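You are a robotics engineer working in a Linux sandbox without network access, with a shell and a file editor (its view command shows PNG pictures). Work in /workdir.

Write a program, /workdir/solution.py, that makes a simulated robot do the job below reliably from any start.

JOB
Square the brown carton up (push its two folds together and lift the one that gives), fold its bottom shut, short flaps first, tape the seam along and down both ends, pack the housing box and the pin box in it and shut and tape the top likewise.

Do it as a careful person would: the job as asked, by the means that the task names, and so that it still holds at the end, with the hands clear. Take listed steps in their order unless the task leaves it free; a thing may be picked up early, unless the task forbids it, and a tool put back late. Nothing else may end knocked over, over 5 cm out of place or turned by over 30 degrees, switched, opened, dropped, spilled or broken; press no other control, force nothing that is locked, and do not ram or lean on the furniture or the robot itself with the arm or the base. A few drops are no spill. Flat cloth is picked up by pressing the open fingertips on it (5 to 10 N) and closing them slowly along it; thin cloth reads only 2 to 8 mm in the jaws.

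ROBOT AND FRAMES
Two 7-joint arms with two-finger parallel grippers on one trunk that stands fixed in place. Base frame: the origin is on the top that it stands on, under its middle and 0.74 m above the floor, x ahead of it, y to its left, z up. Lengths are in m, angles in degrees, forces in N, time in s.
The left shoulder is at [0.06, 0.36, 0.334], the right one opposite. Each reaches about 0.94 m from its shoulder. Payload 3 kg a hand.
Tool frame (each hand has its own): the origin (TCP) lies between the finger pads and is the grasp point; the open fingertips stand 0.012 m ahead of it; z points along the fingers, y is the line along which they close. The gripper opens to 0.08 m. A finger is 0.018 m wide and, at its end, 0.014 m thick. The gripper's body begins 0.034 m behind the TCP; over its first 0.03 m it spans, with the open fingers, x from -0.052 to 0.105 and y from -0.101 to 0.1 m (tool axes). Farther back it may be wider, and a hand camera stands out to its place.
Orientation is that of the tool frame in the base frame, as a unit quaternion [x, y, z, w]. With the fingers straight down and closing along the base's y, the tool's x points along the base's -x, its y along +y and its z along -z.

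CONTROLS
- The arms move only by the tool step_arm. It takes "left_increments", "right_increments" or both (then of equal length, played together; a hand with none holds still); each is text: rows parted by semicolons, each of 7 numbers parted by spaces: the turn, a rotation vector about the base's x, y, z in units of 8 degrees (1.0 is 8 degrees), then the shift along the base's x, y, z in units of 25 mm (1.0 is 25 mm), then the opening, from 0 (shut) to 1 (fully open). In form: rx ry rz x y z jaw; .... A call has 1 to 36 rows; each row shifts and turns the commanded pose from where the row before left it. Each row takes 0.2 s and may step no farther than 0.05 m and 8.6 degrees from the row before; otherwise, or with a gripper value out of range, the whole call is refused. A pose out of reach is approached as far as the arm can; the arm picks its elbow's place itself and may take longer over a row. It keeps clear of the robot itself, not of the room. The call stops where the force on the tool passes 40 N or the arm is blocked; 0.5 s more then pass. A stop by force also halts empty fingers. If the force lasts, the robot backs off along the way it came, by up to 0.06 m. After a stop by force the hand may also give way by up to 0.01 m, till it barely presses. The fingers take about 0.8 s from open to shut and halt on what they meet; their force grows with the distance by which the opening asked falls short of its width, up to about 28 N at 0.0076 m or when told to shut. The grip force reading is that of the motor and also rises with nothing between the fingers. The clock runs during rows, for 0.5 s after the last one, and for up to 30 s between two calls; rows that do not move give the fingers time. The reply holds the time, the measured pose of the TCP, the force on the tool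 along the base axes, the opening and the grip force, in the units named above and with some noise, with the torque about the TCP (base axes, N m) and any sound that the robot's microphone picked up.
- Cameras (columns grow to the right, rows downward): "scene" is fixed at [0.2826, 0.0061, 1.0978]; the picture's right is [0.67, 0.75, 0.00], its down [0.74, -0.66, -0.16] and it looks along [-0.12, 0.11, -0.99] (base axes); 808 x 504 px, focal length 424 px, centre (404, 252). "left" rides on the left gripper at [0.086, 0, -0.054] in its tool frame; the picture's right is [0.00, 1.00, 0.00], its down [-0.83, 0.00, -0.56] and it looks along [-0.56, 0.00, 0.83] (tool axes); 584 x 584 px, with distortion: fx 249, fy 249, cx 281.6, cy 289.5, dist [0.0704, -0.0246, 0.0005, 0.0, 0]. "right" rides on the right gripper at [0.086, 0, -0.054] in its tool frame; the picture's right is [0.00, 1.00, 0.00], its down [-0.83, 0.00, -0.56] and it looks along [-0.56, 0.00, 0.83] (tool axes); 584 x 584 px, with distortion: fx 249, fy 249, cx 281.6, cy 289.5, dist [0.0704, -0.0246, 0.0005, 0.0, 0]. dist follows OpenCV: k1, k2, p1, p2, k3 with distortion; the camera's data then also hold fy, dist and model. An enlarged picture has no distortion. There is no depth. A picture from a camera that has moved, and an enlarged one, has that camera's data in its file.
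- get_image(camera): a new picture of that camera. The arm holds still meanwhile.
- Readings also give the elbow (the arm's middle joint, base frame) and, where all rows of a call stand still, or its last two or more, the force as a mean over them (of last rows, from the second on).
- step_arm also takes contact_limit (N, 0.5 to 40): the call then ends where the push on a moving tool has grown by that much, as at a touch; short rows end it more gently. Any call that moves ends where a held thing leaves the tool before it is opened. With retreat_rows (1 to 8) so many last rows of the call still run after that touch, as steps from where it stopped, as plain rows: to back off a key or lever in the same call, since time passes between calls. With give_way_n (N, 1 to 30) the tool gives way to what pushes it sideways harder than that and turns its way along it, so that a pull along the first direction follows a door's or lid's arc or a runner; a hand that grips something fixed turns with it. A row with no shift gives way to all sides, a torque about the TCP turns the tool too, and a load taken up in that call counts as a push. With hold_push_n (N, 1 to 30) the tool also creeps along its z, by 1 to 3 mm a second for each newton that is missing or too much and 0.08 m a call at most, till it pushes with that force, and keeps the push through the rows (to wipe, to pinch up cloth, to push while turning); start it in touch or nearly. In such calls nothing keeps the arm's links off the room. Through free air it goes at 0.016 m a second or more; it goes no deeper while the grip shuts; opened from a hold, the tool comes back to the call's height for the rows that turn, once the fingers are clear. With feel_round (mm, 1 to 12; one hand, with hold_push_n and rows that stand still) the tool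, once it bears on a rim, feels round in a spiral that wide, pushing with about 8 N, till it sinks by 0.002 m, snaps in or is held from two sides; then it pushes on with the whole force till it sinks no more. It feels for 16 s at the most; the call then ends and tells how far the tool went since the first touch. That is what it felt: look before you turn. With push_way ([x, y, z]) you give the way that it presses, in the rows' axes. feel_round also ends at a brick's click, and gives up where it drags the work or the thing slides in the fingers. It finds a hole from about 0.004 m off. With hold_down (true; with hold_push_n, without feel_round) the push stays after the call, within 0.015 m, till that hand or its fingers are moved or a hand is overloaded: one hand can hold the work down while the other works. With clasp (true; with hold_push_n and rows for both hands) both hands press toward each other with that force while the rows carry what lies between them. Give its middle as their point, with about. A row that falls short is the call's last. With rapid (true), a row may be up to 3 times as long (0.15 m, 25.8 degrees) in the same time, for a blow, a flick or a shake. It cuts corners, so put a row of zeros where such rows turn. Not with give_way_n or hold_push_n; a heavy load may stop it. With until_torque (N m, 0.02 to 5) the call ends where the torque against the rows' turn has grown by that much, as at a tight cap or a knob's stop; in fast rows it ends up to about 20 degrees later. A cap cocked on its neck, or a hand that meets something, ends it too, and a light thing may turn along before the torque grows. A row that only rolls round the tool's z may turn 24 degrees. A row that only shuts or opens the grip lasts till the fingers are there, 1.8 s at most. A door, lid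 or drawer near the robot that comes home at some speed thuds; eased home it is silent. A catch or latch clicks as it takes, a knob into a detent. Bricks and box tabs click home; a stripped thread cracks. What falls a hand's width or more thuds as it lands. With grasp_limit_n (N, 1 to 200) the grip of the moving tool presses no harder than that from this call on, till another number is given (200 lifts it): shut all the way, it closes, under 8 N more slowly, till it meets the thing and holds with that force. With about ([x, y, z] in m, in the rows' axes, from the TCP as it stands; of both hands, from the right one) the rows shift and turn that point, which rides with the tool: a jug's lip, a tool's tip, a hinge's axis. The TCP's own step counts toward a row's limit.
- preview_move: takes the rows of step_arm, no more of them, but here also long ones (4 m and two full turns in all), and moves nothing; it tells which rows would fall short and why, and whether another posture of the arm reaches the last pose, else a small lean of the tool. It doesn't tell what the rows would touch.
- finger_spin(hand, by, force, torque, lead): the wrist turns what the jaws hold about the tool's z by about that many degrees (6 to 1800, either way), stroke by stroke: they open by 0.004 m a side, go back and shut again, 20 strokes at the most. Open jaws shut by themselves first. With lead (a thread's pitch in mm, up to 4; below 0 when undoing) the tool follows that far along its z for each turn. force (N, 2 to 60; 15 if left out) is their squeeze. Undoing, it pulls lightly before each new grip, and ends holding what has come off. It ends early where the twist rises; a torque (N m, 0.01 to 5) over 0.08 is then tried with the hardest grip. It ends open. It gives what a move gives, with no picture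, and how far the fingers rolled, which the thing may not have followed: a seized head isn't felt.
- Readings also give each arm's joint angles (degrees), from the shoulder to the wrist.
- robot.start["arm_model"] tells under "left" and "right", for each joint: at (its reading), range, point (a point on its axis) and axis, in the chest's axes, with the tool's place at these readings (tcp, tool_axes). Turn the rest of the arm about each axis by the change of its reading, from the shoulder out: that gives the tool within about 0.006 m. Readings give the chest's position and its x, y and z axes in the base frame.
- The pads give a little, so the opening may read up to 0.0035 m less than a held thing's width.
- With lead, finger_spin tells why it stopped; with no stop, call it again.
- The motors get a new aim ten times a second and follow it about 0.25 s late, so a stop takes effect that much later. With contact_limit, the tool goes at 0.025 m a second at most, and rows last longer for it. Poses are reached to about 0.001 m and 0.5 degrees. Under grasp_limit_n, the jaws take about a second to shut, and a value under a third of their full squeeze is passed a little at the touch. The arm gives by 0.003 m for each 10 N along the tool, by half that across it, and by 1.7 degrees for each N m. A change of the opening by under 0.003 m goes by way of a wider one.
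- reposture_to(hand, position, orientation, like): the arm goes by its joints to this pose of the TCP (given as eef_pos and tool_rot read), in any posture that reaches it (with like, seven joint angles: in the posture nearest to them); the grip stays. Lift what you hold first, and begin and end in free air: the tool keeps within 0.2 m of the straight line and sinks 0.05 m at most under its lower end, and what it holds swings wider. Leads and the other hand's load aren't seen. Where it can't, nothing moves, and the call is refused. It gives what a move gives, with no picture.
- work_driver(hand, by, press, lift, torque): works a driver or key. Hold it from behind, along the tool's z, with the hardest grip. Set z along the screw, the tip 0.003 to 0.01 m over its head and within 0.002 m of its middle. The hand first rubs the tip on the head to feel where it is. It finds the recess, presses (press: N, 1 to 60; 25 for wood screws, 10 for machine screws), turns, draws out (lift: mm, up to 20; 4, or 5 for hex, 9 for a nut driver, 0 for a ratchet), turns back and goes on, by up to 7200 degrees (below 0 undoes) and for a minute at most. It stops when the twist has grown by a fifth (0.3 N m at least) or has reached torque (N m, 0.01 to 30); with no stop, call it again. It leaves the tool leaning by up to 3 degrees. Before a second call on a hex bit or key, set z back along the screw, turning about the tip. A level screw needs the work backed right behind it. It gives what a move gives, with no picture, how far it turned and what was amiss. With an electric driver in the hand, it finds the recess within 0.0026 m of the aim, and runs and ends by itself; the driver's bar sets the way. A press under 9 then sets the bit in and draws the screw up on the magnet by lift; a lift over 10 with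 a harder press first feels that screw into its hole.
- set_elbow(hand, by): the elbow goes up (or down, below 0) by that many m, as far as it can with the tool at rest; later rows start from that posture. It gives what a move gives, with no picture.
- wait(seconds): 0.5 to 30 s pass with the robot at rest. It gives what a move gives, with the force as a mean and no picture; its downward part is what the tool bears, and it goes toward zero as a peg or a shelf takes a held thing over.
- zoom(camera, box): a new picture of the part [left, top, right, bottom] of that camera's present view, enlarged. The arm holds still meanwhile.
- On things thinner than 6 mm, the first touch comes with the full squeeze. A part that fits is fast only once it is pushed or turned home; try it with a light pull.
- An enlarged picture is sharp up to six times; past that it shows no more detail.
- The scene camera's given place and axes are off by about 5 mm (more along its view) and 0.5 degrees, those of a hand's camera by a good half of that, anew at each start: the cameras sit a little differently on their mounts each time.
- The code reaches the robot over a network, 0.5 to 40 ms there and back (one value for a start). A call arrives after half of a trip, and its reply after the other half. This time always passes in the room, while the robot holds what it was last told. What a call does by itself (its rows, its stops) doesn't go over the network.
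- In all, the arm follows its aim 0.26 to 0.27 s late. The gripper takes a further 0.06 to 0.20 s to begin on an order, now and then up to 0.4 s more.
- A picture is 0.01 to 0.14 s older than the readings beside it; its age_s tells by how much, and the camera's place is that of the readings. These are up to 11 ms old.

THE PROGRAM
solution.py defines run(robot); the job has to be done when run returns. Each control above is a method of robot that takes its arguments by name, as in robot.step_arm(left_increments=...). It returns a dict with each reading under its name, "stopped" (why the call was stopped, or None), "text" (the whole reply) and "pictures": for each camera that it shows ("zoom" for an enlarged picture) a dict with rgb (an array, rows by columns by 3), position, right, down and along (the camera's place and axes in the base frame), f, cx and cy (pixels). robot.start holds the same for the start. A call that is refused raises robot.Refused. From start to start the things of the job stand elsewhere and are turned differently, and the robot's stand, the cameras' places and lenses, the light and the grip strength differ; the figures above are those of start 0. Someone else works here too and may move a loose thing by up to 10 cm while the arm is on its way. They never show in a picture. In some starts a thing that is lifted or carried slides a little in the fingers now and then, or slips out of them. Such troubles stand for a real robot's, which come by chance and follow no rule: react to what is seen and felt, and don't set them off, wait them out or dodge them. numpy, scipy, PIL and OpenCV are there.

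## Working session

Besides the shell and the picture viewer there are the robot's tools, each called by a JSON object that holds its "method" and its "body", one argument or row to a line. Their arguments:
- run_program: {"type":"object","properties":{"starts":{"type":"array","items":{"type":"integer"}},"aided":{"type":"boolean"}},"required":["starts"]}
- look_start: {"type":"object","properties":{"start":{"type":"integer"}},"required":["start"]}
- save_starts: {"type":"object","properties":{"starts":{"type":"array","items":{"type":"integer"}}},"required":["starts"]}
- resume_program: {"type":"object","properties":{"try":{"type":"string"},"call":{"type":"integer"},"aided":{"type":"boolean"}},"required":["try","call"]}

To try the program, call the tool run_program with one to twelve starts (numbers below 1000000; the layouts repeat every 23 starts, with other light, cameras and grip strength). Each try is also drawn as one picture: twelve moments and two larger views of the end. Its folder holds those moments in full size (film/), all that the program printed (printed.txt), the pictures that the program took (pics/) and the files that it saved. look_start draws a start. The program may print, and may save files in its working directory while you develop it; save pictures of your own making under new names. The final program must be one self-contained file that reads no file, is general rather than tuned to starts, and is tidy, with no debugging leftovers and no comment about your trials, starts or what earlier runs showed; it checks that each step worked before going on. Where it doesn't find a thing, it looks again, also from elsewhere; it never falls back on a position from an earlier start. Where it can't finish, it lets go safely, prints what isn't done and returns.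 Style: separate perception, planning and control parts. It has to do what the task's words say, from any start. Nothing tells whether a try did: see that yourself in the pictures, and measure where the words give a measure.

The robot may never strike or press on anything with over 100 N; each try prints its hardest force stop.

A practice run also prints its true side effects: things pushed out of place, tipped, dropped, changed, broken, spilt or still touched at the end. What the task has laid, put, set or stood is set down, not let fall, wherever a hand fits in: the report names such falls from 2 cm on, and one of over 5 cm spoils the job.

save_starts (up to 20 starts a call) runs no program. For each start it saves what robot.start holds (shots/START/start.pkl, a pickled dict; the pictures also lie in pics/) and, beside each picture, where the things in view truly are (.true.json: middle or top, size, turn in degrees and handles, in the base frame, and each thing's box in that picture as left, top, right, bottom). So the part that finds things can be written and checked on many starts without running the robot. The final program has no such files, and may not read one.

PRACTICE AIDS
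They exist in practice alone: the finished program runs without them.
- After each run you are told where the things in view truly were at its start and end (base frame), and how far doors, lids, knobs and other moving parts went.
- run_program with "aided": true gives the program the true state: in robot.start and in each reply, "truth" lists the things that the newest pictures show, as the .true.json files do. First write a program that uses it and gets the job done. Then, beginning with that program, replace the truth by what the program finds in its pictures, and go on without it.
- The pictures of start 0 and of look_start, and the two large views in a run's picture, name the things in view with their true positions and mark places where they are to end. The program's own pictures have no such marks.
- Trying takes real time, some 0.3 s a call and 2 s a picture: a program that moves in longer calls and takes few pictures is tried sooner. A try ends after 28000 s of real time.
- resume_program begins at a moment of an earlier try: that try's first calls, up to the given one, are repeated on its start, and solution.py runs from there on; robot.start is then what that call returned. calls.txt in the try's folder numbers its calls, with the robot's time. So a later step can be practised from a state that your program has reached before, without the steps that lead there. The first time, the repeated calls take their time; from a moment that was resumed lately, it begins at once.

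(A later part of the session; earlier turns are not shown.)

{"method": "resume_program", "body": {
  "try": "053_start0",
  "call": 84,
  "aided": true
}}

```text
start 0: the program ran to its end; ended at 237 s after 38 calls; force stops 0; side effects: none; picture: runs/054_start0/film.png
truly, at the start (base frame, m): housing box middle [0.196, -0.172, 0.015], turned -57.0 degrees; brown carton inside top [0.16, 0.165, 0.089], turned 90.0 degrees; pin box middle [0.043, -0.122, 0.02], turned -80.0 degrees; brown carton back bottom flap middle [0.209, 0.335, 0.012], turned to 0.0 degrees (shut 90.0, open 0.0)
truly, at the end (base frame, m): housing box middle [0.25, -0.269, 0.015], turned 179.0 degrees; brown carton inside top [0.22, -0.119, 0.089], turned 88.0 degrees; pin box middle [0.266, -0.359, 0.02], turned -180.0 degrees; brown carton back wall middle [0.179, 0.025, 0.099], turned to 146.9 degrees (shut 90.0, open 0.0)
truly, parts that move: brown carton back bottom flap turns from 90 (shut) to 0 (open) degrees: 0 at the start, 0 to 0.2 on the way, 0.2 at the end; brown carton left bottom flap turns from 90 (shut) to 0 (open) degrees: 0 at the start, 0 to 0.4 on the way, 0.4 at the end; brown carton front bottom flap turns from 90 (shut) to 0 (open) degrees: 0 at the start, 0 to 0.1 on the way, 0.1 at the end; brown carton left wall turns from 90 (shut) to 0 (open) degrees: 2 at the start, 2 to 95.8 on the way, 33.1 at the end; brown carton left top flap turns from 90 (shut) to 0 (open) degrees: 0 at the start, 0 to 0 on the way, 0 at the end; brown carton front top flap turns from 90 (shut) to 0 (open) degrees: 0 at the start, 0 to 0.9 on the way, 0.8 at the end; brown carton back wall turns from 90 (shut) to 0 (open) degrees: 178 at the start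, 84.2 to 178 on the way, 146.9 at the end; brown carton back top flap turns from 90 (shut) to 0 (open) degrees: 0 at the start, 0 to 0 on the way, 0 at the end
== 3 square the carton up call 84 t 164
   [112|pic1] scene fB:0 fT:1 inside:[0.226, -0.051, 0.089],96.0 kB:0 kT:0 kW:84 lB:0 lT:0 lW:96 rT:-0
over [0.6 0.1 3.7] [0.2433 0.0635 0.1753]
   [122|pic2] fit_tube [0.188, -0.02, -1.194, 88.903] a0.43 v1.00 | inside:[0.22, -0.119, 0.089],88.0 kW:147
Trouble: the carton is not where it was left.
   [122] plan right NONE best -9.00
Trouble: the arms cannot both get at it.
   [122] plan right NONE best -9.00
Trouble: the arms cannot both get at it.
   [122] plan right NONE best -9.00
Trouble: the arms cannot both get at it.
FAILED                                                                           ~~~~~~~~~~~^^^^^^^^^^^^^
  File "/workdir/dev/main.py", line 1224, in attempt
    return step()
  File "/workdir/dev/main.py", line 1326, in square_up
    rig.begin_both({arm: [raised(way[0], 0.05), *way] for arm, way in plan.items()}, (CARTON, "table"))
    ~~~~~~~~~~~~~~^^^^^^^^^^^^^^^^^^^^^^^^^^^^^^^^^^^^^^^^^^^^^^^^^^^^^^^^^^^^^^^^^^^^^^^^^^^^^^^^^^^^^
  File "/workdir/dev/main.py", line 1084, in begin_both
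    raise Trouble("the arms cannot both get at it")
main.Trouble: the arms cannot both get at it
```

```bash
cd /workdir; wc -l src/*.py dev/*.py
```

```text
   245 src/a_base.py
    85 src/b_shapes.py
   252 src/c_see.py
   162 src/d_plan.py
   204 src/e_ways.py
   133 src/f_control.py
   506 src/g_job.py
     5 dev/build.py
   127 dev/cl.py
    15 dev/col.py
    66 dev/drive.py
    69 dev/dry.py
    10 dev/film.py
   186 dev/kin.py
   241 dev/lib.py
  1599 dev/main.py
    15 dev/ov.py
    14 dev/p1.py
    12 dev/p2.py
     7 dev/p3.py
     9 dev/p4.py
    15 dev/p5.py
    14 dev/reach.py
     8 dev/s1.py
    12 dev/s10.py
    11 dev/s2.py
     5 dev/s3.py
    15 dev/s4.py
    17 dev/s5.py
    14 dev/s6.py
    12 dev/s7.py
    15 dev/s8.py
     8 dev/s9.py
    37 dev/sc.py
    21 dev/sheet.py
    45 dev/sq.py
    22 dev/t.py
    21 dev/t2.py
    13 dev/t3.py
    25 dev/t4.py
    34 dev/t5.py
     3 dev/t6.py
    25 dev/t7.py
  4354 total
```

```bash
cd /workdir; cat src/a_base.py src/b_shapes.py
```

```text
"""Square up a flat carton, tape its bottom, pack two boxes into it and tape its top.

Parts, in this order: geometry, the robot's body, the things' shapes, perception,
planning, control, and the job itself. Lengths are in m, angles in degrees, and
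poses are 4 x 4 matrices in the base frame.
"""
import itertools
from dataclasses import dataclass, field, replace

import cv2
import numpy as np
from scipy.ndimage import map_coordinates
from scipy.spatial.transform import Rotation


class Trouble(Exception):
    """A step has not worked."""


class Dropped(Trouble):
    """A held thing has left the fingers."""


# ======================================================================================
# Geometry
# ======================================================================================

X, Y, Z = np.eye(3)
MIRROR = np.diag([1.0, -1.0, 1.0, 1.0])


def vec(*values):
    return np.array(values, float)


def cos(angle):
    return np.cos(np.radians(angle))


def sin(angle):
    return np.sin(np.radians(angle))


def wrap(angle, period=360):
    return (angle + period / 2) % period - period / 2


def turn(axis, angle):
    return Rotation.from_rotvec(np.asarray(axis) * np.radians(angle)).as_matrix()


def axes(z, x):
    """The orientation whose z points along z and whose x is nearest to x."""
    z = z / np.linalg.norm(z)
    x = x - z * (x @ z)
    x = x / np.linalg.norm(x)
    return np.column_stack([x, np.cross(z, x), z])


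def pose(place=(0, 0, 0), rotation=np.eye(3)):
    result = np.eye(4)
    result[:3, :3], result[:3, 3] = rotation, place
    return result


def flat_pose(x, y, yaw):
    return pose((x, y, 0), turn(Z, yaw))


def yaw_of(frame):
    return np.degrees(np.arctan2(frame[1, 0], frame[0, 0]))


def moved(frame, shift):
    return pose(shift) @ frame


def carry_points(frame, points):
    return np.asarray(points) @ frame[:3, :3].T + frame[:3, 3]


def mirrored(frame, side):
    """The frame itself for the left side (+1), its mirror image for the right (-1)."""
    return frame if side > 0 else MIRROR @ frame @ MIRROR


def difference(start, end):
    """Shift and rotation vector (degrees) that lead from one pose to another."""
    spin = Rotation.from_matrix(end[:3, :3] @ start[:3, :3].T).as_rotvec(degrees=True)
    return end[:3, 3] - start[:3, 3], spin


def steps_between(start, end, stride, swing):
    shift, spin = difference(start, end)
    return max(1, int(np.ceil(max(np.linalg.norm(shift) / stride, np.linalg.norm(spin) / swing) - 1e-6)))


def subdivide(way, stride, swing):
    poses = [way[0]]
    for start, end in zip(way, way[1:]):
        shift, spin = difference(start, end)
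        count = steps_between(start, end, stride, swing)
        for part in np.arange(1, count + 1) / count:
            poses.append(pose(start[:3, 3] + shift * part, turn(spin, part) @ start[:3, :3]))
    return poses


def cuboid(low, high):
    return np.array(list(itertools.product(*zip(low, high))), float)


# ======================================================================================
# The robot's body
# ======================================================================================

LEFT, RIGHT = 1, -1                      # an arm is named by its side; -arm is the other one
ARM_NAME = {LEFT: "left", RIGHT: "right"}
SHOULDER = vec(0.06, -0.36, 0.334)       # of the right arm; the left one is its mirror image
JOINT_LOW = vec(-164, -99, -164, 6, -164, -33, -209)
JOINT_HIGH = vec(164, 99, 164, 174, 164, 179, 119)
UPPER_ARM, ELBOW_STEP, FOREARM, WRIST_STEP, TOOL_LENGTH = 0.316, 0.0825, 0.384, 0.088, 0.207
REST = vec(0, -40, 0, 100, 0, 80, -20)   # high above the table, out of the other arm's way
JAW_SPAN, FINGER_TIP, FINGER_THICKNESS, FINGER_HALF_WIDTH = 0.08, 0.012, 0.014, 0.009

# Spheres (x, y, z, radius) that cover the hand (tool frame) and the fixed parts (base frame).
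HAND_SPHERES = np.array([[0, y, -0.066, 0.034] for y in (-0.068, -0.034, 0, 0.034, 0.068)]
                        + [[0.088, 0, -0.058, 0.02], [0.055, 0, -0.07, 0.014], [-0.04, 0, -0.064, 0.02]]
                        + [[0, y, -0.012, 0.014] for y in (-0.045, 0, 0.045)])
BASE_SPHERES = np.array([[x, y, z, r] for y in (-0.36, 0.36) for x, z, r in (
    (0.06, 0.05, 0.094), (0.06, 0.12, 0.088), (0.06, 0.19, 0.056), (0.06, 0.26, 0.056), (-0.02, 0.06, 0.08))])
POST_SPHERES = np.array([[0, 0, 0.03, 0.055], [0, 0, 0.08, 0.055], [0.03, 0, 0.14, 0.035],
                         [-0.03, 0, 0.14, 0.04], [-0.09, 0, 0.14, 0.04], [-0.15, 0, 0.95, 0.1]]
                        + [[0.018 - 0.24 * z, 0, z, 0.03] for z in np.arange(0.18, 0.9, 0.04)])
FORE, WRIST, HAND, LOAD = 7, 12, 18, 29  # where these parts begin in an arm's list of spheres
NO_LOAD = np.zeros((0, 4))


def _about(axis, radians):
    i, j = (axis + 1) % 3, (axis + 2) % 3
    result = np.zeros(np.shape(radians) + (3, 3))
    result[..., axis, axis] = 1
    result[..., i, i] = result[..., j, j] = np.cos(radians)
    result[..., j, i] = np.sin(radians)
    result[..., i, j] = -result[..., j, i]
    return result


class Chain:
    """The right arm's links for one posture or for an array of postures."""

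    def __init__(self, joints):
        angles = np.radians(np.asarray(joints, float))
        self.turns = [_about(2, angles[..., 0])]
        for i in range(1, 7):
            self.turns.append(self.turns[-1] @ _about(1 if i % 2 else 2, angles[..., i]))
        upper, fore, wrist = self.turns[2], self.turns[3], self.turns[5]
        self.elbow = SHOULDER + upper[..., 2] * UPPER_ARM + upper[..., 0] * ELBOW_STEP
        self.wrist = self.elbow - fore[..., 0] * ELBOW_STEP + fore[..., 2] * FOREARM
        self.flange = self.wrist - wrist[..., 0] * WRIST_STEP
        self.tcp = self.flange + wrist[..., 2] * TOOL_LENGTH
        self.axes = np.stack([r[..., 1 if i % 2 else 2] for i, r in enumerate(self.turns)], -2)

    def jacobian(self):
        shoulder = np.broadcast_to(SHOULDER, self.tcp.shape)
        pivots = np.stack([shoulder] * 3 + [self.elbow, self.wrist, self.wrist, self.flange], -2)
        shifts = np.cross(self.axes, self.tcp[..., None, :] - pivots)
        return np.concatenate([shifts, 0.3 * self.axes], -1).swapaxes(-1, -2)


def tool_pose(arm, joints):
    chain = Chain(joints)
    return mirrored(pose(chain.tcp, chain.turns[6]), -arm)


def arm_spheres(arm, joints, load=NO_LOAD):
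    """Centres and radii of the spheres that cover an arm, its hand and what the hand holds."""
    chain = Chain(joints)
    _, lift, upper, bend, fore, side, roll = np.moveaxis(chain.axes, -2, 0)
    links = ([(SHOULDER + lift * d, 0.065) for d in (0.06, -0.06)]
             + [(SHOULDER + upper * d, 0.06) for d in (0.1, 0.17, 0.24)]
             + [(chain.elbow + bend * d, 0.062) for d in (0.05, -0.05)]
             + [(chain.wrist - fore * d + side * s, r) for d, s, r in (
                 (0.31, 0, 0.06), (0.23, 0, 0.06), (0.17, 0.05, 0.045), (0.12, 0.08, 0.035),
                 (0.06, 0.08, 0.04), (0, 0.075, 0.052), (0, 0, 0.055))]
             + [(chain.flange + roll * d, 0.047) for d in (-0.04, 0.01, 0.06, 0.09)])
    flip = vec(1, -arm, 1)
    held = np.vstack([HAND_SPHERES, load])
    on_tool = chain.tcp[..., None, :] + (held[:, :3] * flip) @ chain.turns[6].swapaxes(-1, -2)
    centres = np.concatenate([np.stack([c for c, _ in links], -2), on_tool], -2)
    return centres * flip, np.r_[[r for _, r in links], held[:, 3]]


def joint_margin(joints):
    return np.minimum(joints - JOINT_LOW, JOINT_HIGH - joints).min(-1)


def postures(arm, tool, spacing=10):
    """Postures that reach a pose, about `spacing` degrees apart (closed form over the last joint)."""
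    tool = mirrored(tool, -arm)
    q7 = np.radians(np.arange(JOINT_LOW[6], JOINT_HIGH[6], 0.5))
    r6 = tool[:3, :3] @ _about(2, -q7)
    wrist = tool[:3, 3] - tool[:3, 2] * TOOL_LENGTH + r6[..., 0] * WRIST_STEP - SHOULDER
    upper, fore = np.hypot(UPPER_ARM, ELBOW_STEP), np.hypot(FOREARM, ELBOW_STEP)
    found = []
    with np.errstate(invalid="ignore", divide="ignore"):
        q4 = (np.arccos(((wrist ** 2).sum(1) - upper ** 2 - fore ** 2) / (2 * upper * fore))
              + np.arctan2(ELBOW_STEP, UPPER_ARM) + np.arctan2(ELBOW_STEP, FOREARM))
        across = ELBOW_STEP * (np.cos(q4) - 1) - UPPER_ARM * np.sin(q4)
        along = ELBOW_STEP * np.sin(q4) + UPPER_ARM * np.cos(q4) + FOREARM
        w6 = np.einsum("nji,nj->ni", r6, wrist)
        for bend, lean in itertools.product((1, -1), repeat=2):
            q6 = np.arctan2(-w6[:, 0], w6[:, 2]) + bend * np.arccos(along / np.hypot(w6[:, 0], w6[:, 2]))
            r5 = r6 @ _about(1, -q6)
            w5 = np.einsum("nji,nj->ni", r5, wrist)
            q5 = np.arctan2(-w5[:, 1] / across, w5[:, 0] / across)
            r3 = r5 @ _about(2, -q5) @ _about(1, -q4)
            q1 = np.arctan2(lean * r3[:, 1, 2], lean * r3[:, 0, 2])
            q2 = lean * np.arccos(np.clip(r3[:, 2, 2], -1, 1))
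            q3 = np.arctan2(lean * r3[:, 2, 1], -lean * r3[:, 2, 0])
            q6 = (q6 + np.pi / 2) % (2 * np.pi) - np.pi / 2
            last = None
            joints = np.degrees(np.c_[q1, q2, q3, q4, q5, q6, q7])
            for candidate in joints[joint_margin(joints) > 3]:
                if last is None or np.abs(candidate - last).max() > spacing:
                    found.append(candidate)
                    last = candidate
    return np.reshape(found, (-1, 7))


def follow(arm, starts, poses):
    """How the arm tracks poses from each start posture: joint paths and the worst pose errors."""
    joints, path, worst = np.array(starts, float), [], 0
    for target in poses:
        target = mirrored(target, -arm)
        for _ in range(2):
            chain = Chain(joints)
            jacobian, off = chain.jacobian(), target[:3, :3] @ chain.turns[6].swapaxes(-1, -2)
            twist = (off - off.swapaxes(-1, -2))[:, [2, 0, 1], [1, 2, 0]]
            error = np.c_[target[:3, 3] - chain.tcp, 0.15 * twist]
            gram = jacobian @ jacobian.swapaxes(-1, -2) + 2e-5 * np.eye(6)
            step = np.degrees(jacobian.swapaxes(-1, -2) @ np.linalg.solve(gram, error[..., None]))[..., 0]
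            joints = joints + step / np.maximum(1, np.abs(step).max(1, keepdims=True) / 8)
        path.append(joints)
        worst = np.maximum(worst, np.linalg.norm(error, axis=1))
    return np.stack(path, 1), worst
# ======================================================================================
# The things' shapes: each is a list of convex solids, given by their corners
# ======================================================================================

GUN, CARTON = "tape gun", "carton"

LENGTH, WIDTH, BOARD, FLAP = 0.24, 0.17, 0.004, 0.086      # the carton, between its hinges
SHORT_HINGE, LONG_HINGE = 0.047, 0.0505                     # from the walls' middle
OPEN_END, SHUT_END = LONG_HINGE + FLAP, LONG_HINGE + BOARD
SHORT_FLAPS, LONG_FLAPS = ("+y", "-y"), ("+x", "-x")

BOX_SIZE = {"housing box": vec(0.125, 0.054, 0.03), "pin box": vec(0.085, 0.056, 0.04)}

LEAFLET_WIDTH, LEAFLET_HEIGHT, LEAFLET_LEAN = 0.42, 0.3, 28

# The gun's frame: x toward its nose, z up as it lies, the origin at half its thickness.
GUN_HALF_THICKNESS = 0.029
ROLLER, ROLLER_RADIUS = vec(0.1415, -0.049, 0), 0.012
ROLL, ROLL_RADIUS = vec(0.0375, 0.011, 0), 0.0535
HANDLE = cuboid((-0.152, -0.026, -0.015), (-0.018, -0.004, 0.015))
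GUN_SPHERES = np.array([[x, -0.015, 0, 0.02] for x in (-0.135, -0.1, -0.07)]
                       + [[*ROLL + 0.028 * vec(cos(a), sin(a), 0), 0.031] for a in range(0, 360, 60)]
                       + [[0.1, -0.03, 0, 0.03], [*ROLLER, 0.025]])


def tube_section(opening):
    """Hinges (y, z) of the carton on its long wall: near fold, foot, far fold, shoulder."""
    rise = WIDTH * vec(cos(opening), sin(opening))
    near, foot = vec(-LENGTH / 2, BOARD), vec(LENGTH / 2, BOARD)
    return np.array([near, foot, foot + rise, near + rise])


def tube_shape(opening, side):
    """The carton on its long wall, with the fold that gives on the given side."""
    grown = tube_section(opening) + BOARD * np.array([[-1, -1], [1, -1], [1, 1], [-1, 1]]) * (sin(opening), 1)
    return [np.array([[x, side * y, z] for x in (-OPEN_END, OPEN_END) for y, z in grown])]


@dataclass
class Carton:
    """The carton on end. Its seam runs along its y, and `bends` are those of the upper flaps."""
    x: float
    y: float
    yaw: float
    middle: float                        # height of the walls' middle
    shear: float = 0.0
    bends: dict = field(default_factory=lambda: dict.fromkeys(SHORT_FLAPS + LONG_FLAPS, 0.0))

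    @property
    def frame(self):
        return flat_pose(self.x, self.y, self.yaw)

    @property
    def top(self):
        return self.middle + SHUT_END

    def hinge(self, flap):
        """A flap's hinge in the carton's frame: x runs along it, y points into the carton."""
        sign, across = (1 if flap[0] == "+" else -1), turn(Z, self.shear) @ X
        if flap in SHORT_FLAPS:
            return pose(sign * Y * LENGTH / 2 + Z * (self.middle + SHORT_HINGE), axes(Z, -sign * across))
        return pose(sign * across * WIDTH / 2 + Z * (self.middle + LONG_HINGE), axes(Z, sign * Y))

    def boards(self):
        """The four walls, then the four upper flaps: each as a frame and its corners in that frame."""
        walls, flaps = [], []
        for flap, bend in self.bends.items():
            hinge = self.frame @ self.hinge(flap)
            half = (WIDTH if flap in SHORT_FLAPS else LENGTH) / 2
            walls.append((hinge, cuboid((-half, -BOARD, -hinge[2, 3]), (half, 0, 0))))
            flaps.append((hinge @ pose(rotation=turn(X, -bend)), cuboid((0.002 - half, -BOARD, 0), (half - 0.002, 0, FLAP))))
        return walls + flaps

    def shape(self):
        solids = [carry_points(*board) for board in self.boards()]
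        return [np.vstack(solids[:4])] + solids[4:]


def box_shape(size):
    return [cuboid(size * (-0.5, -0.5, 0), size * (0.5, 0.5, 1))]


def gun_shape():
    rim = [ROLL + ROLL_RADIUS * vec(cos(a), sin(a), 0) + Z * z for a in range(0, 360, 15) for z in (-0.024, 0.024)]
    return [HANDLE, np.array(rim)]
```

```bash
cd /workdir; cat src/c_see.py src/d_plan.py
```

```text
# ======================================================================================
# Perception
# ======================================================================================

# Colour: hue range (degrees, in the plane of log red/green and log blue/green), least tint,
# and whether its patches are convex.
COLOURS = {"brown": (-72, -35, 0.26, False), "red": (-25, 15, 0.33, False), "gun": (-68, 15, 0.22, False),
           "green": (170, 225, 0.2, True), "blue": (90, 135, 0.24, True)}


def tint_of(rgb):
    """Each pixel's colour as a complex number, with the picture's grey at zero."""
    light = np.log(cv2.GaussianBlur(rgb.astype(np.float32), (0, 0), 0.8) + 6)
    tint = light[..., 0] - light[..., 1] + 1j * (light[..., 2] - light[..., 1])
    pale = tint[(rgb[..., 1] > 50) & (rgb.max(-1) < 245) & (np.abs(tint + 0.07j) < 0.22)]
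    if len(pale) < 500:
        return tint
    grey = np.median(pale.real) + 1j * np.percentile(pale.imag, 75)
    return tint - pale[np.argsort(np.abs(pale - grey))[:len(pale) // 3]].mean()


class View:
    """A picture, its camera, and the spheres of the robot that may hide things in it."""

    def __init__(self, picture, blockers, mount=np.eye(4)):
        self.rgb = np.asarray(picture["rgb"])
        self.tint = tint_of(self.rgb)
        self.frame = pose(picture["position"], np.column_stack([picture[k] for k in ("right", "down", "along")])) @ mount
        self.focal = vec(picture["f"], picture.get("fy", picture["f"]))
        self.centre = vec(picture["cx"], picture["cy"])
        self.lens = picture.get("dist", (0, 0, 0, 0, 0))
        self.blockers = blockers
        self._masks, self._distances = {}, {}

    def _plane(self, points):
        local = (points - self.frame[:3, 3]) @ self.frame[:3, :3]
        return local[..., :2] / np.maximum(local[..., 2:], 1e-3)

    def pixels(self, points):
        plane = self._plane(points)
        r2 = np.minimum((plane ** 2).sum(-1, keepdims=True), 3.0)
        k1, k2, p1, p2, k3 = self.lens
        skew = vec(p2, p1)
        plane = plane * (1 + r2 * (k1 + r2 * (k2 + r2 * k3)) + 2 * (plane @ skew)[..., None]) + r2 * skew
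        return self.centre + self.focal * plane

    def read(self, image, points):
        """An image's values where the points appear."""
        columns, rows = np.moveaxis(self.pixels(points), -1, 0)
        return map_coordinates(image, [rows, columns], order=1, mode="nearest")

    def framed(self, points):
        pixels = self.pixels(points)
        return np.all((pixels > 4) & (pixels < vec(*self.rgb.shape[1::-1]) - 5), -1)

    def shows(self, points):
        """Which of the points lie in the picture with no part of the robot before them."""
        rays, centres = points - self.frame[:3, 3], self.blockers[:, :3] - self.frame[:3, 3]
        nearest = np.clip(rays @ centres.T / (rays ** 2).sum(1)[:, None], 0, 1)
        misses = np.linalg.norm(rays[:, None] * nearest[..., None] - centres, axis=-1) > self.blockers[:, 3]
        return self.framed(points) & misses.all(1)

    def mask(self, colour):
        if colour not in self._masks:
            low, high, least, convex = COLOURS[colour]
            hue = (np.degrees(np.angle(self.tint)) - low) % 360
            raw = ((hue < high - low) & (np.abs(self.tint) > least)).astype(np.uint8)
            raw = cv2.morphologyEx(raw, cv2.MORPH_CLOSE, np.ones((5, 5), np.uint8))
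            filled = np.zeros_like(raw)
            for contour in cv2.findContours(raw, cv2.RETR_EXTERNAL, cv2.CHAIN_APPROX_SIMPLE)[0]:
                if cv2.contourArea(contour) > 20:
                    cv2.fillPoly(filled, [cv2.convexHull(contour) if convex else contour], 1)
            self._masks[colour] = filled
        return self._masks[colour]

    def edge_distance(self, colour, points):
        """How many pixels the points lie outside the colour's patches (negative inside)."""
        if colour not in self._distances:
            mask = self.mask(colour)
            inside, outside = (cv2.distanceTransform(m, cv2.DIST_L2, cv2.DIST_MASK_PRECISE) for m in (mask, 1 - mask))
            signed = np.clip(np.where(mask > 0, 0.5 - inside, outside - 0.5), -500, 500)
            self._distances[colour] = cv2.GaussianBlur(signed, (0, 0), 1.0)
        return self.read(self._distances[colour], points)

    def outline(self, solids):
        """Points on the solids' common outline, as weights of their corners."""
        flat = [(self._plane(solid) * self.focal).astype(np.float32) for solid in solids]
        rings = [cv2.convexHull(points, returnPoints=False)[:, 0] for points in flat]
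        firsts = np.cumsum([0] + [len(solid) for solid in solids])
        weights = []
        for solid, points, ring, first in zip(solids, flat, rings, firsts):
            others = [p[r] for p, r in zip(flat, rings) if p is not points]
            for a, b in zip(ring, np.roll(ring, -1)):
                edge = points[b] - points[a]
                outward = vec(edge[1], -edge[0]) / (np.linalg.norm(edge) + 1e-9)
                count = int(min(np.linalg.norm(edge) / 5, 50) + 0.5)
                for part in (np.arange(count) + 0.5) / max(count, 1):
                    probe = self._plane(solid[a] * (1 - part) + solid[b] * part) * self.focal + 2.5 * outward
                    if all(cv2.pointPolygonTest(other, tuple(probe), False) < 0 for other in others):
                        weights.append(np.zeros(firsts[-1]))
                        weights[-1][[first + a, first + b]] = 1 - part, part
        return np.reshape(weights, (-1, firsts[-1]))

    def patches(self, colour, height, least_area):
        """The colour's patches, taken to lie at a height: corners (x, y) of each, largest first."""
        cell = 0.004
        grid = np.stack([*np.mgrid[-0.3:0.8:cell, -0.95:0.95:cell]], -1)
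        points = np.dstack([grid, np.full(grid.shape[:2], height)])
        top_view = (self.read(self.mask(colour), points) * self.framed(points)).astype(np.uint8)
        contours = cv2.findContours(top_view, cv2.RETR_EXTERNAL, cv2.CHAIN_APPROX_SIMPLE)[0]
        large = [c for c in contours if cv2.contourArea(c) * cell ** 2 > least_area]
        return [grid[c[:, 0, 1], c[:, 0, 0]].astype(np.float32) for c in sorted(large, key=cv2.contourArea)[::-1]]


@dataclass
class Match:
    values: np.ndarray
    agreement: float                     # share of the visible outline that lies on the colour's edge
    visible: float                       # share of the outline that is in view

    def good(self, agreement=0.7, visible=0.6):
        return self.agreement >= agreement and self.visible >= visible


def fit(views, colour, shape_of, guess, spread, reach=20):
    """Lays a shape's outline on the edge of a colour, by robust Gauss-Newton steps.

    shape_of(values, view) gives the solids, and `spread` tells how far each value may be
    from its guess. Edges farther than about `reach` pixels don't draw the outline.
    """
    guess, spread = np.array(guess, float), np.array(spread, float)
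    values = guess.copy()
    for scale in np.r_[np.geomspace(reach, 1.2, 12), 1.2, 1.2]:
        chosen, total = [], 0
        for view in views:
            solids = shape_of(values, view)
            weights = view.outline(solids)
            chosen.append(weights[view.shows(weights @ np.vstack(solids))])
            total += len(weights)

        def misses(trial):
            return np.concatenate([view.edge_distance(colour, weights @ np.vstack(shape_of(trial, view)))
                                   for view, weights in zip(views, chosen)])

        now = misses(values)
        if len(now) < 12:
            return Match(values, 0.0, 0.0)
        slopes = np.column_stack([(misses(values + 0.01 * step) - now) / 0.01 for step in np.diag(spread)])
        trust = 1 / (scale * 1.5 * (1 + (now / scale / 1.5) ** 2)) ** 2
        values = values - spread * np.linalg.solve(slopes.T @ (slopes * trust[:, None]) + np.eye(len(guess)),
                                                   slopes.T @ (trust * now) + (values - guess) / spread)
    return Match(values, np.mean(np.abs(now) < 2.5), len(now) / total)


def rectangle_of(patch):
    """Middle (x, y) of a patch and the direction of its long side."""
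    (x, y), (a, b), angle = cv2.minAreaRect(patch)
    return vec(x, y, angle if a > b else angle + 90)


def placed(frame, solids):
    return [carry_points(frame, solid) for solid in solids]


def fit_on_table(view, colour, solids, guesses, height=0.0):
    """The best match (x, y, yaw) of a rigid shape, tried from each guess."""
    def shape_of(values, _):
        return placed(moved(flat_pose(*values), Z * height), solids)
    matches = [fit([view], colour, shape_of, guess, (0.04, 0.04, 20)) for guess in guesses]
    return max(matches, key=lambda m: m.agreement * min(m.visible, 0.5), default=Match(np.zeros(3), 0.0, 0.0))


def find_box(view, colour, size):
    patches = view.patches(colour, size[2], 0.3 * size[0] * size[1])[:3]
    return fit_on_table(view, colour, box_shape(size), [rectangle_of(patch) for patch in patches])


def find_gun(view):
    """Takes each red patch for the roll's hub and swings the handle round it."""
    along_handle = np.linspace(HANDLE.mean(0) - X * 0.06, HANDLE.mean(0) + X * 0.06, 12)
    guesses = []
    for patch in view.patches("red", 2 * GUN_HALF_THICKNESS, 0.0015)[:4]:
        hub = rectangle_of(patch)[:2]
        trials = [vec(*(hub - (turn(Z, yaw) @ ROLL)[:2]), yaw) for yaw in range(0, 360, 4)]
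        hits = [view.read(view.mask("red"), carry_points(flat_pose(*t), along_handle) + Z * 0.04).mean() for t in trials]
        if max(hits) > 0.3:
            guesses.append(trials[np.argmax(hits)])
    return fit_on_table(view, "gun", gun_shape(), guesses, GUN_HALF_THICKNESS)


def find_flat_carton(view):
    """The flat carton's middle, and the yaw at which its length runs along y."""
    guesses = []
    for patch in view.patches("brown", 2 * BOARD, 0.04)[:2]:
        x, y, yaw = rectangle_of(patch)
        guesses += [(x, y + shift, wrap(yaw, 90)) for shift in (0, -0.05, 0.05)]
    return fit_on_table(view, "brown", placed(pose(-Y * WIDTH / 2), tube_shape(2, LEFT)), guesses)


def giving_side(view, frame):
    """The side of the fold that gives: the slits in the flat carton's upper layer lie off it."""
    def darkest(side):
        band = np.array([[(x, -side * (LENGTH - WIDTH) / 2 + dy, 3 * BOARD) for dy in np.arange(-0.014, 0.015, 0.001)]
                         for x in np.r_[0.065:0.125:0.01, -0.125:-0.065:0.01]])
        band = carry_points(frame, band)
        shades = view.read(view.rgb[..., 0], band[view.shows(band[:, 14])]).astype(float)
        return np.median(shades.min(1) / (np.median(shades, 1) + 1)) if len(shades) else 1.0
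    return min((LEFT, RIGHT), key=darkest)


def find_leaflet(views):
    """Sweeps a leaning sheet through the views till its small brown drawings coincide.

    Returns the sheet's frame and the span along it in which it may stand, or None.
    """
    def drawings(view):
        _, labels, stats, _ = cv2.connectedComponentsWithStats(view.mask("brown"))
        return (stats[:, cv2.CC_STAT_AREA] < 3000)[labels].astype(np.uint8)

    def shared(frame):
        points = carry_points(frame, sheet)
        return sheet[np.all([view.read(mask, points) * view.framed(points) for view, mask in zip(views, masks)], 0), 1]

    masks = [drawings(view) for view in views]
    sheet = np.array([(0, y, z) for y in np.arange(-0.5, 0.5, 0.008) for z in np.arange(0.03, 0.26, 0.012)])
    frames = [flat_pose(x, 0, yaw) @ pose(rotation=turn(Y, LEAFLET_LEAN))
              for x in np.arange(0.3, 0.6, 0.006) for yaw in range(-24, 25, 2)]
    frame = max(frames, key=lambda f: len(shared(f)))
    found = shared(frame)
    if len(found) < 60:
        return None
    first, last = np.percentile(found, (3, 97))
    return frame, last + 0.02 - LEAFLET_WIDTH, first - 0.02 + LEAFLET_WIDTH


def fit_tube(view, frame, side, opening):
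    """The carton on its long wall, near a frame: values x, y, yaw and how far it is open."""
    def shape_of(values, _):
        return placed(flat_pose(*values[:3]), tube_shape(values[3], side))
    return fit([view], "brown", shape_of, (*frame[:2, 3], yaw_of(frame), opening), (0.04, 0.04, 15, 10), reach=40)


def fit_carton(view, guess):
    """The standing carton near a guess, and how well it matches."""
    def carton_of(values):
        return Carton(*values[:3], guess.middle, values[3], dict(zip(guess.bends, values[4:])))
    limp = [1.0 if bend < 10 or bend > 80 else 6.0 for bend in guess.bends.values()]
    stiff = max(guess.bends.values()) > 80
    match = fit([view], "brown", lambda values, _: carton_of(values).shape(),
                [guess.x, guess.y, guess.yaw, guess.shear, *guess.bends.values()],
                [0.04, 0.04, 15, 3 if stiff else 10, *limp], reach=40)
    return carton_of(match.values), match
# ======================================================================================
# Planning: room to move
# ======================================================================================

ARM_GAP = 0.022                          # the robot keeps its arms this far apart
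FOOT_GAP = 0.016                         # and this far from their feet, though not what they hold
FINE = (0.008, 2.5)                      # shift and turn between the poses at which a way is tried


@dataclass
class Block:
    """A box that the arms keep clear of."""
    frame: np.ndarray
    half: np.ndarray

    @classmethod
    def around(cls, frame, points):
        low, high = np.min(points, 0), np.max(points, 0)
        return cls(frame @ pose((low + high) / 2), (high - low) / 2)

    def gaps(self, centres, radii):
        beyond = np.abs((centres - self.frame[:3, 3]) @ self.frame[:3, :3]) - self.half
        return np.linalg.norm(np.maximum(beyond, 0), axis=-1) + np.minimum(beyond.max(-1), 0) - radii


def sphere_gap(centres, radii, others, other_radii):
    squares = ((centres ** 2).sum(-1)[..., None] + (others ** 2).sum(-1)[..., None, :]
               - 2 * centres @ others.swapaxes(-1, -2))
    return (np.sqrt(np.maximum(squares, 0)) - radii[:, None] - other_radii).min((-1, -2))


@dataclass
class Room:
    """Where the arms are, what they hold and what stands about."""
    joints: dict
    loads: dict = field(default_factory=lambda: {LEFT: NO_LOAD, RIGHT: NO_LOAD})
    blocks: dict = field(default_factory=dict)

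    def with_arm(self, arm, joints):
        """The same room with an arm in another posture, or in several at once."""
        return replace(self, joints={**self.joints, arm: joints})

    def blockers(self, camera):
        """Spheres (x, y, z, radius) of all that may stand in a camera's view."""
        spheres = [BASE_SPHERES + (0, 0, 0, FOOT_GAP), POST_SPHERES[POST_SPHERES[:, 2] < 0.9]]
        for arm, joints in self.joints.items():
            own = np.column_stack(arm_spheres(arm, joints, self.loads[arm]))
            spheres.append(np.delete(own, [HAND + 5, HAND + 6], 0) if camera == arm else own)
        return np.vstack(spheres) + (0, 0, 0, 0.006)

    def clearance(self, arm, joints, touch=()):
        """The least gap in each posture. The hand and its load may touch what `touch` names."""
        centres, radii = arm_spheres(arm, joints, self.loads[arm])

        def part(first, last=None):
            return centres[..., first:last, :], radii[first:last]

        def limbs(name):
            return part(0, HAND if name in touch else None)

        low, low_radii = limbs("table")
        foot_margin = FOOT_GAP * (np.arange(len(radii)) < LOAD)
        other, other_radii = arm_spheres(-arm, np.atleast_2d(self.joints[-arm]), self.loads[-arm])
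        gaps = [(low[..., 2] - low_radii).min(-1),
                sphere_gap(*part(2), POST_SPHERES[:, :3], POST_SPHERES[:, 3]),
                sphere_gap(centres[..., 5:, :], (radii + foot_margin)[5:], BASE_SPHERES[:, :3], BASE_SPHERES[:, 3]),
                sphere_gap(*part(10), *part(0, 5)),
                sphere_gap(*part(HAND), *part(FORE, WRIST)),
                sphere_gap(*part(0), other.reshape(-1, 3), np.tile(other_radii, len(other))) - ARM_GAP]
        gaps += [block.gaps(*limbs(name)).min(-1) for name, blocks in self.blocks.items() for block in blocks]
        return np.min(gaps, 0)


@dataclass
class Option:
    """One way, followed from one posture. A score of 1 is roomy, below 0 it cannot be done."""
    score: float
    way: list
    path: np.ndarray


def options(room, arm, way, touch=(), starts=None, spacing=12):
    """Rates a way for every posture that it can begin in."""
    if starts is None:
        starts = postures(arm, way[0], spacing)
        starts = starts[room.clearance(arm, starts, touch) > -0.005] if len(starts) else starts
    if not len(starts):
        return []
    paths, errors = follow(arm, starts, subdivide(way, *FINE))
    samples = paths[:, ::-3]
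    dexterity = np.linalg.svd(Chain(samples).jacobian(), compute_uv=False)[..., -1].min(1)
    scores = np.min([joint_margin(paths).min(1) / 16, room.clearance(arm, samples, touch).min(1) / 0.03,
                     (dexterity - 0.005) / 0.025, 1.5 - errors / 0.004], 0)
    return sorted((Option(score, way, path) for score, path in zip(scores, paths)), key=lambda o: -o.score)


def best_score(room, arm, ways, touch):
    return max((option.score for way in ways for option in options(room, arm, way, touch)), default=-1)


def ranked(room, arm, found):
    """Workable options, the roomy ones that begin near the present posture first."""
    def merit(option):
        return min(option.score, 0.9) - 0.0008 * np.abs(option.path[0] - room.joints[arm]).sum()
    return sorted((option for option in found if option.score > 0), key=merit, reverse=True)


def paired(room, ways, touch):
    """The best options for ways that both arms go together, or None."""
    def score(pair):
        gaps = room.with_arm(RIGHT, pair[RIGHT].path[::-10]).clearance(LEFT, pair[LEFT].path[::-10], touch)
        return min(0.9, gaps.min() / 0.03, *(option.score for option in pair.values()))

    found = [ranked(room, arm, options(room.with_arm(-arm, REST), arm, way, touch, spacing=8))[:8] for arm, way in ways.items()]
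    best = max((dict(zip(ways, pair)) for pair in itertools.product(*found)), key=score, default=None)
    return best if best and score(best) > 0 else None


def route(room, arm, goal, seed=0):
    """Postures that lead to the goal in straight joint moves, with all the room there is, or None."""
    for margin in (0.03, 0.018, 0.01, 0.005):
        if path := _grow_trees(room, arm, goal, margin, np.random.default_rng(seed)):
            return path
    return None


def _grow_trees(room, arm, goal, margin, random):
    """Grows a random tree from each end till they see each other, and cuts the path's corners."""
    ends = np.array([room.joints[arm], goal])
    end_gaps = room.clearance(arm, ends) - 0.003

    def free_part(a, b):
        """The postures on the line from a to b, as far as they are clear, and whether that is all."""
        line = np.linspace(a, b, int(np.abs(a - b).max() / 2.5) + 2)
        away = np.maximum(np.abs(line[:, None] - ends).max(-1) - 4, 0)
        clear = room.clearance(arm, line) >= np.minimum(margin, (end_gaps + 0.0008 * away).min(1))
        return (line, True) if clear.all() else (line[:max(clear.argmin() - 1, 0)], False)

    def extend(tree, lure):
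        branch = tree[np.linalg.norm(np.array([branch[-1] for branch in tree]) - lure, axis=1).argmin()]
        line, whole = free_part(branch[-1], lure)
        if len(line) < 2:
            return None, False
        tree.append(branch + [line[-1]])
        return tree[-1], whole

    if free_part(*ends)[1]:
        return [goal]
    trees = [[[ends[0]]], [[ends[1]]]]
    for i in range(1200):
        own, other = trees[i % 2], trees[1 - i % 2]
        lure = own[random.integers(len(own))][-1] + random.normal(0, random.uniform(5, 35), 7)
        branch, _ = extend(own, np.clip(lure, JOINT_LOW + 5, JOINT_HIGH - 5))
        reply, met = extend(other, branch[-1]) if branch else (None, False)
        if met:
            path = (branch + reply[-2::-1])[::-1 if i % 2 else 1]
            for _ in range(80):
                first, last = np.sort(random.integers(0, len(path), 2))
                if last > first + 1 and free_part(path[first], path[last])[1]:
                    path = path[:first + 1] + path[last:]
            return path[1:]
    return None
```

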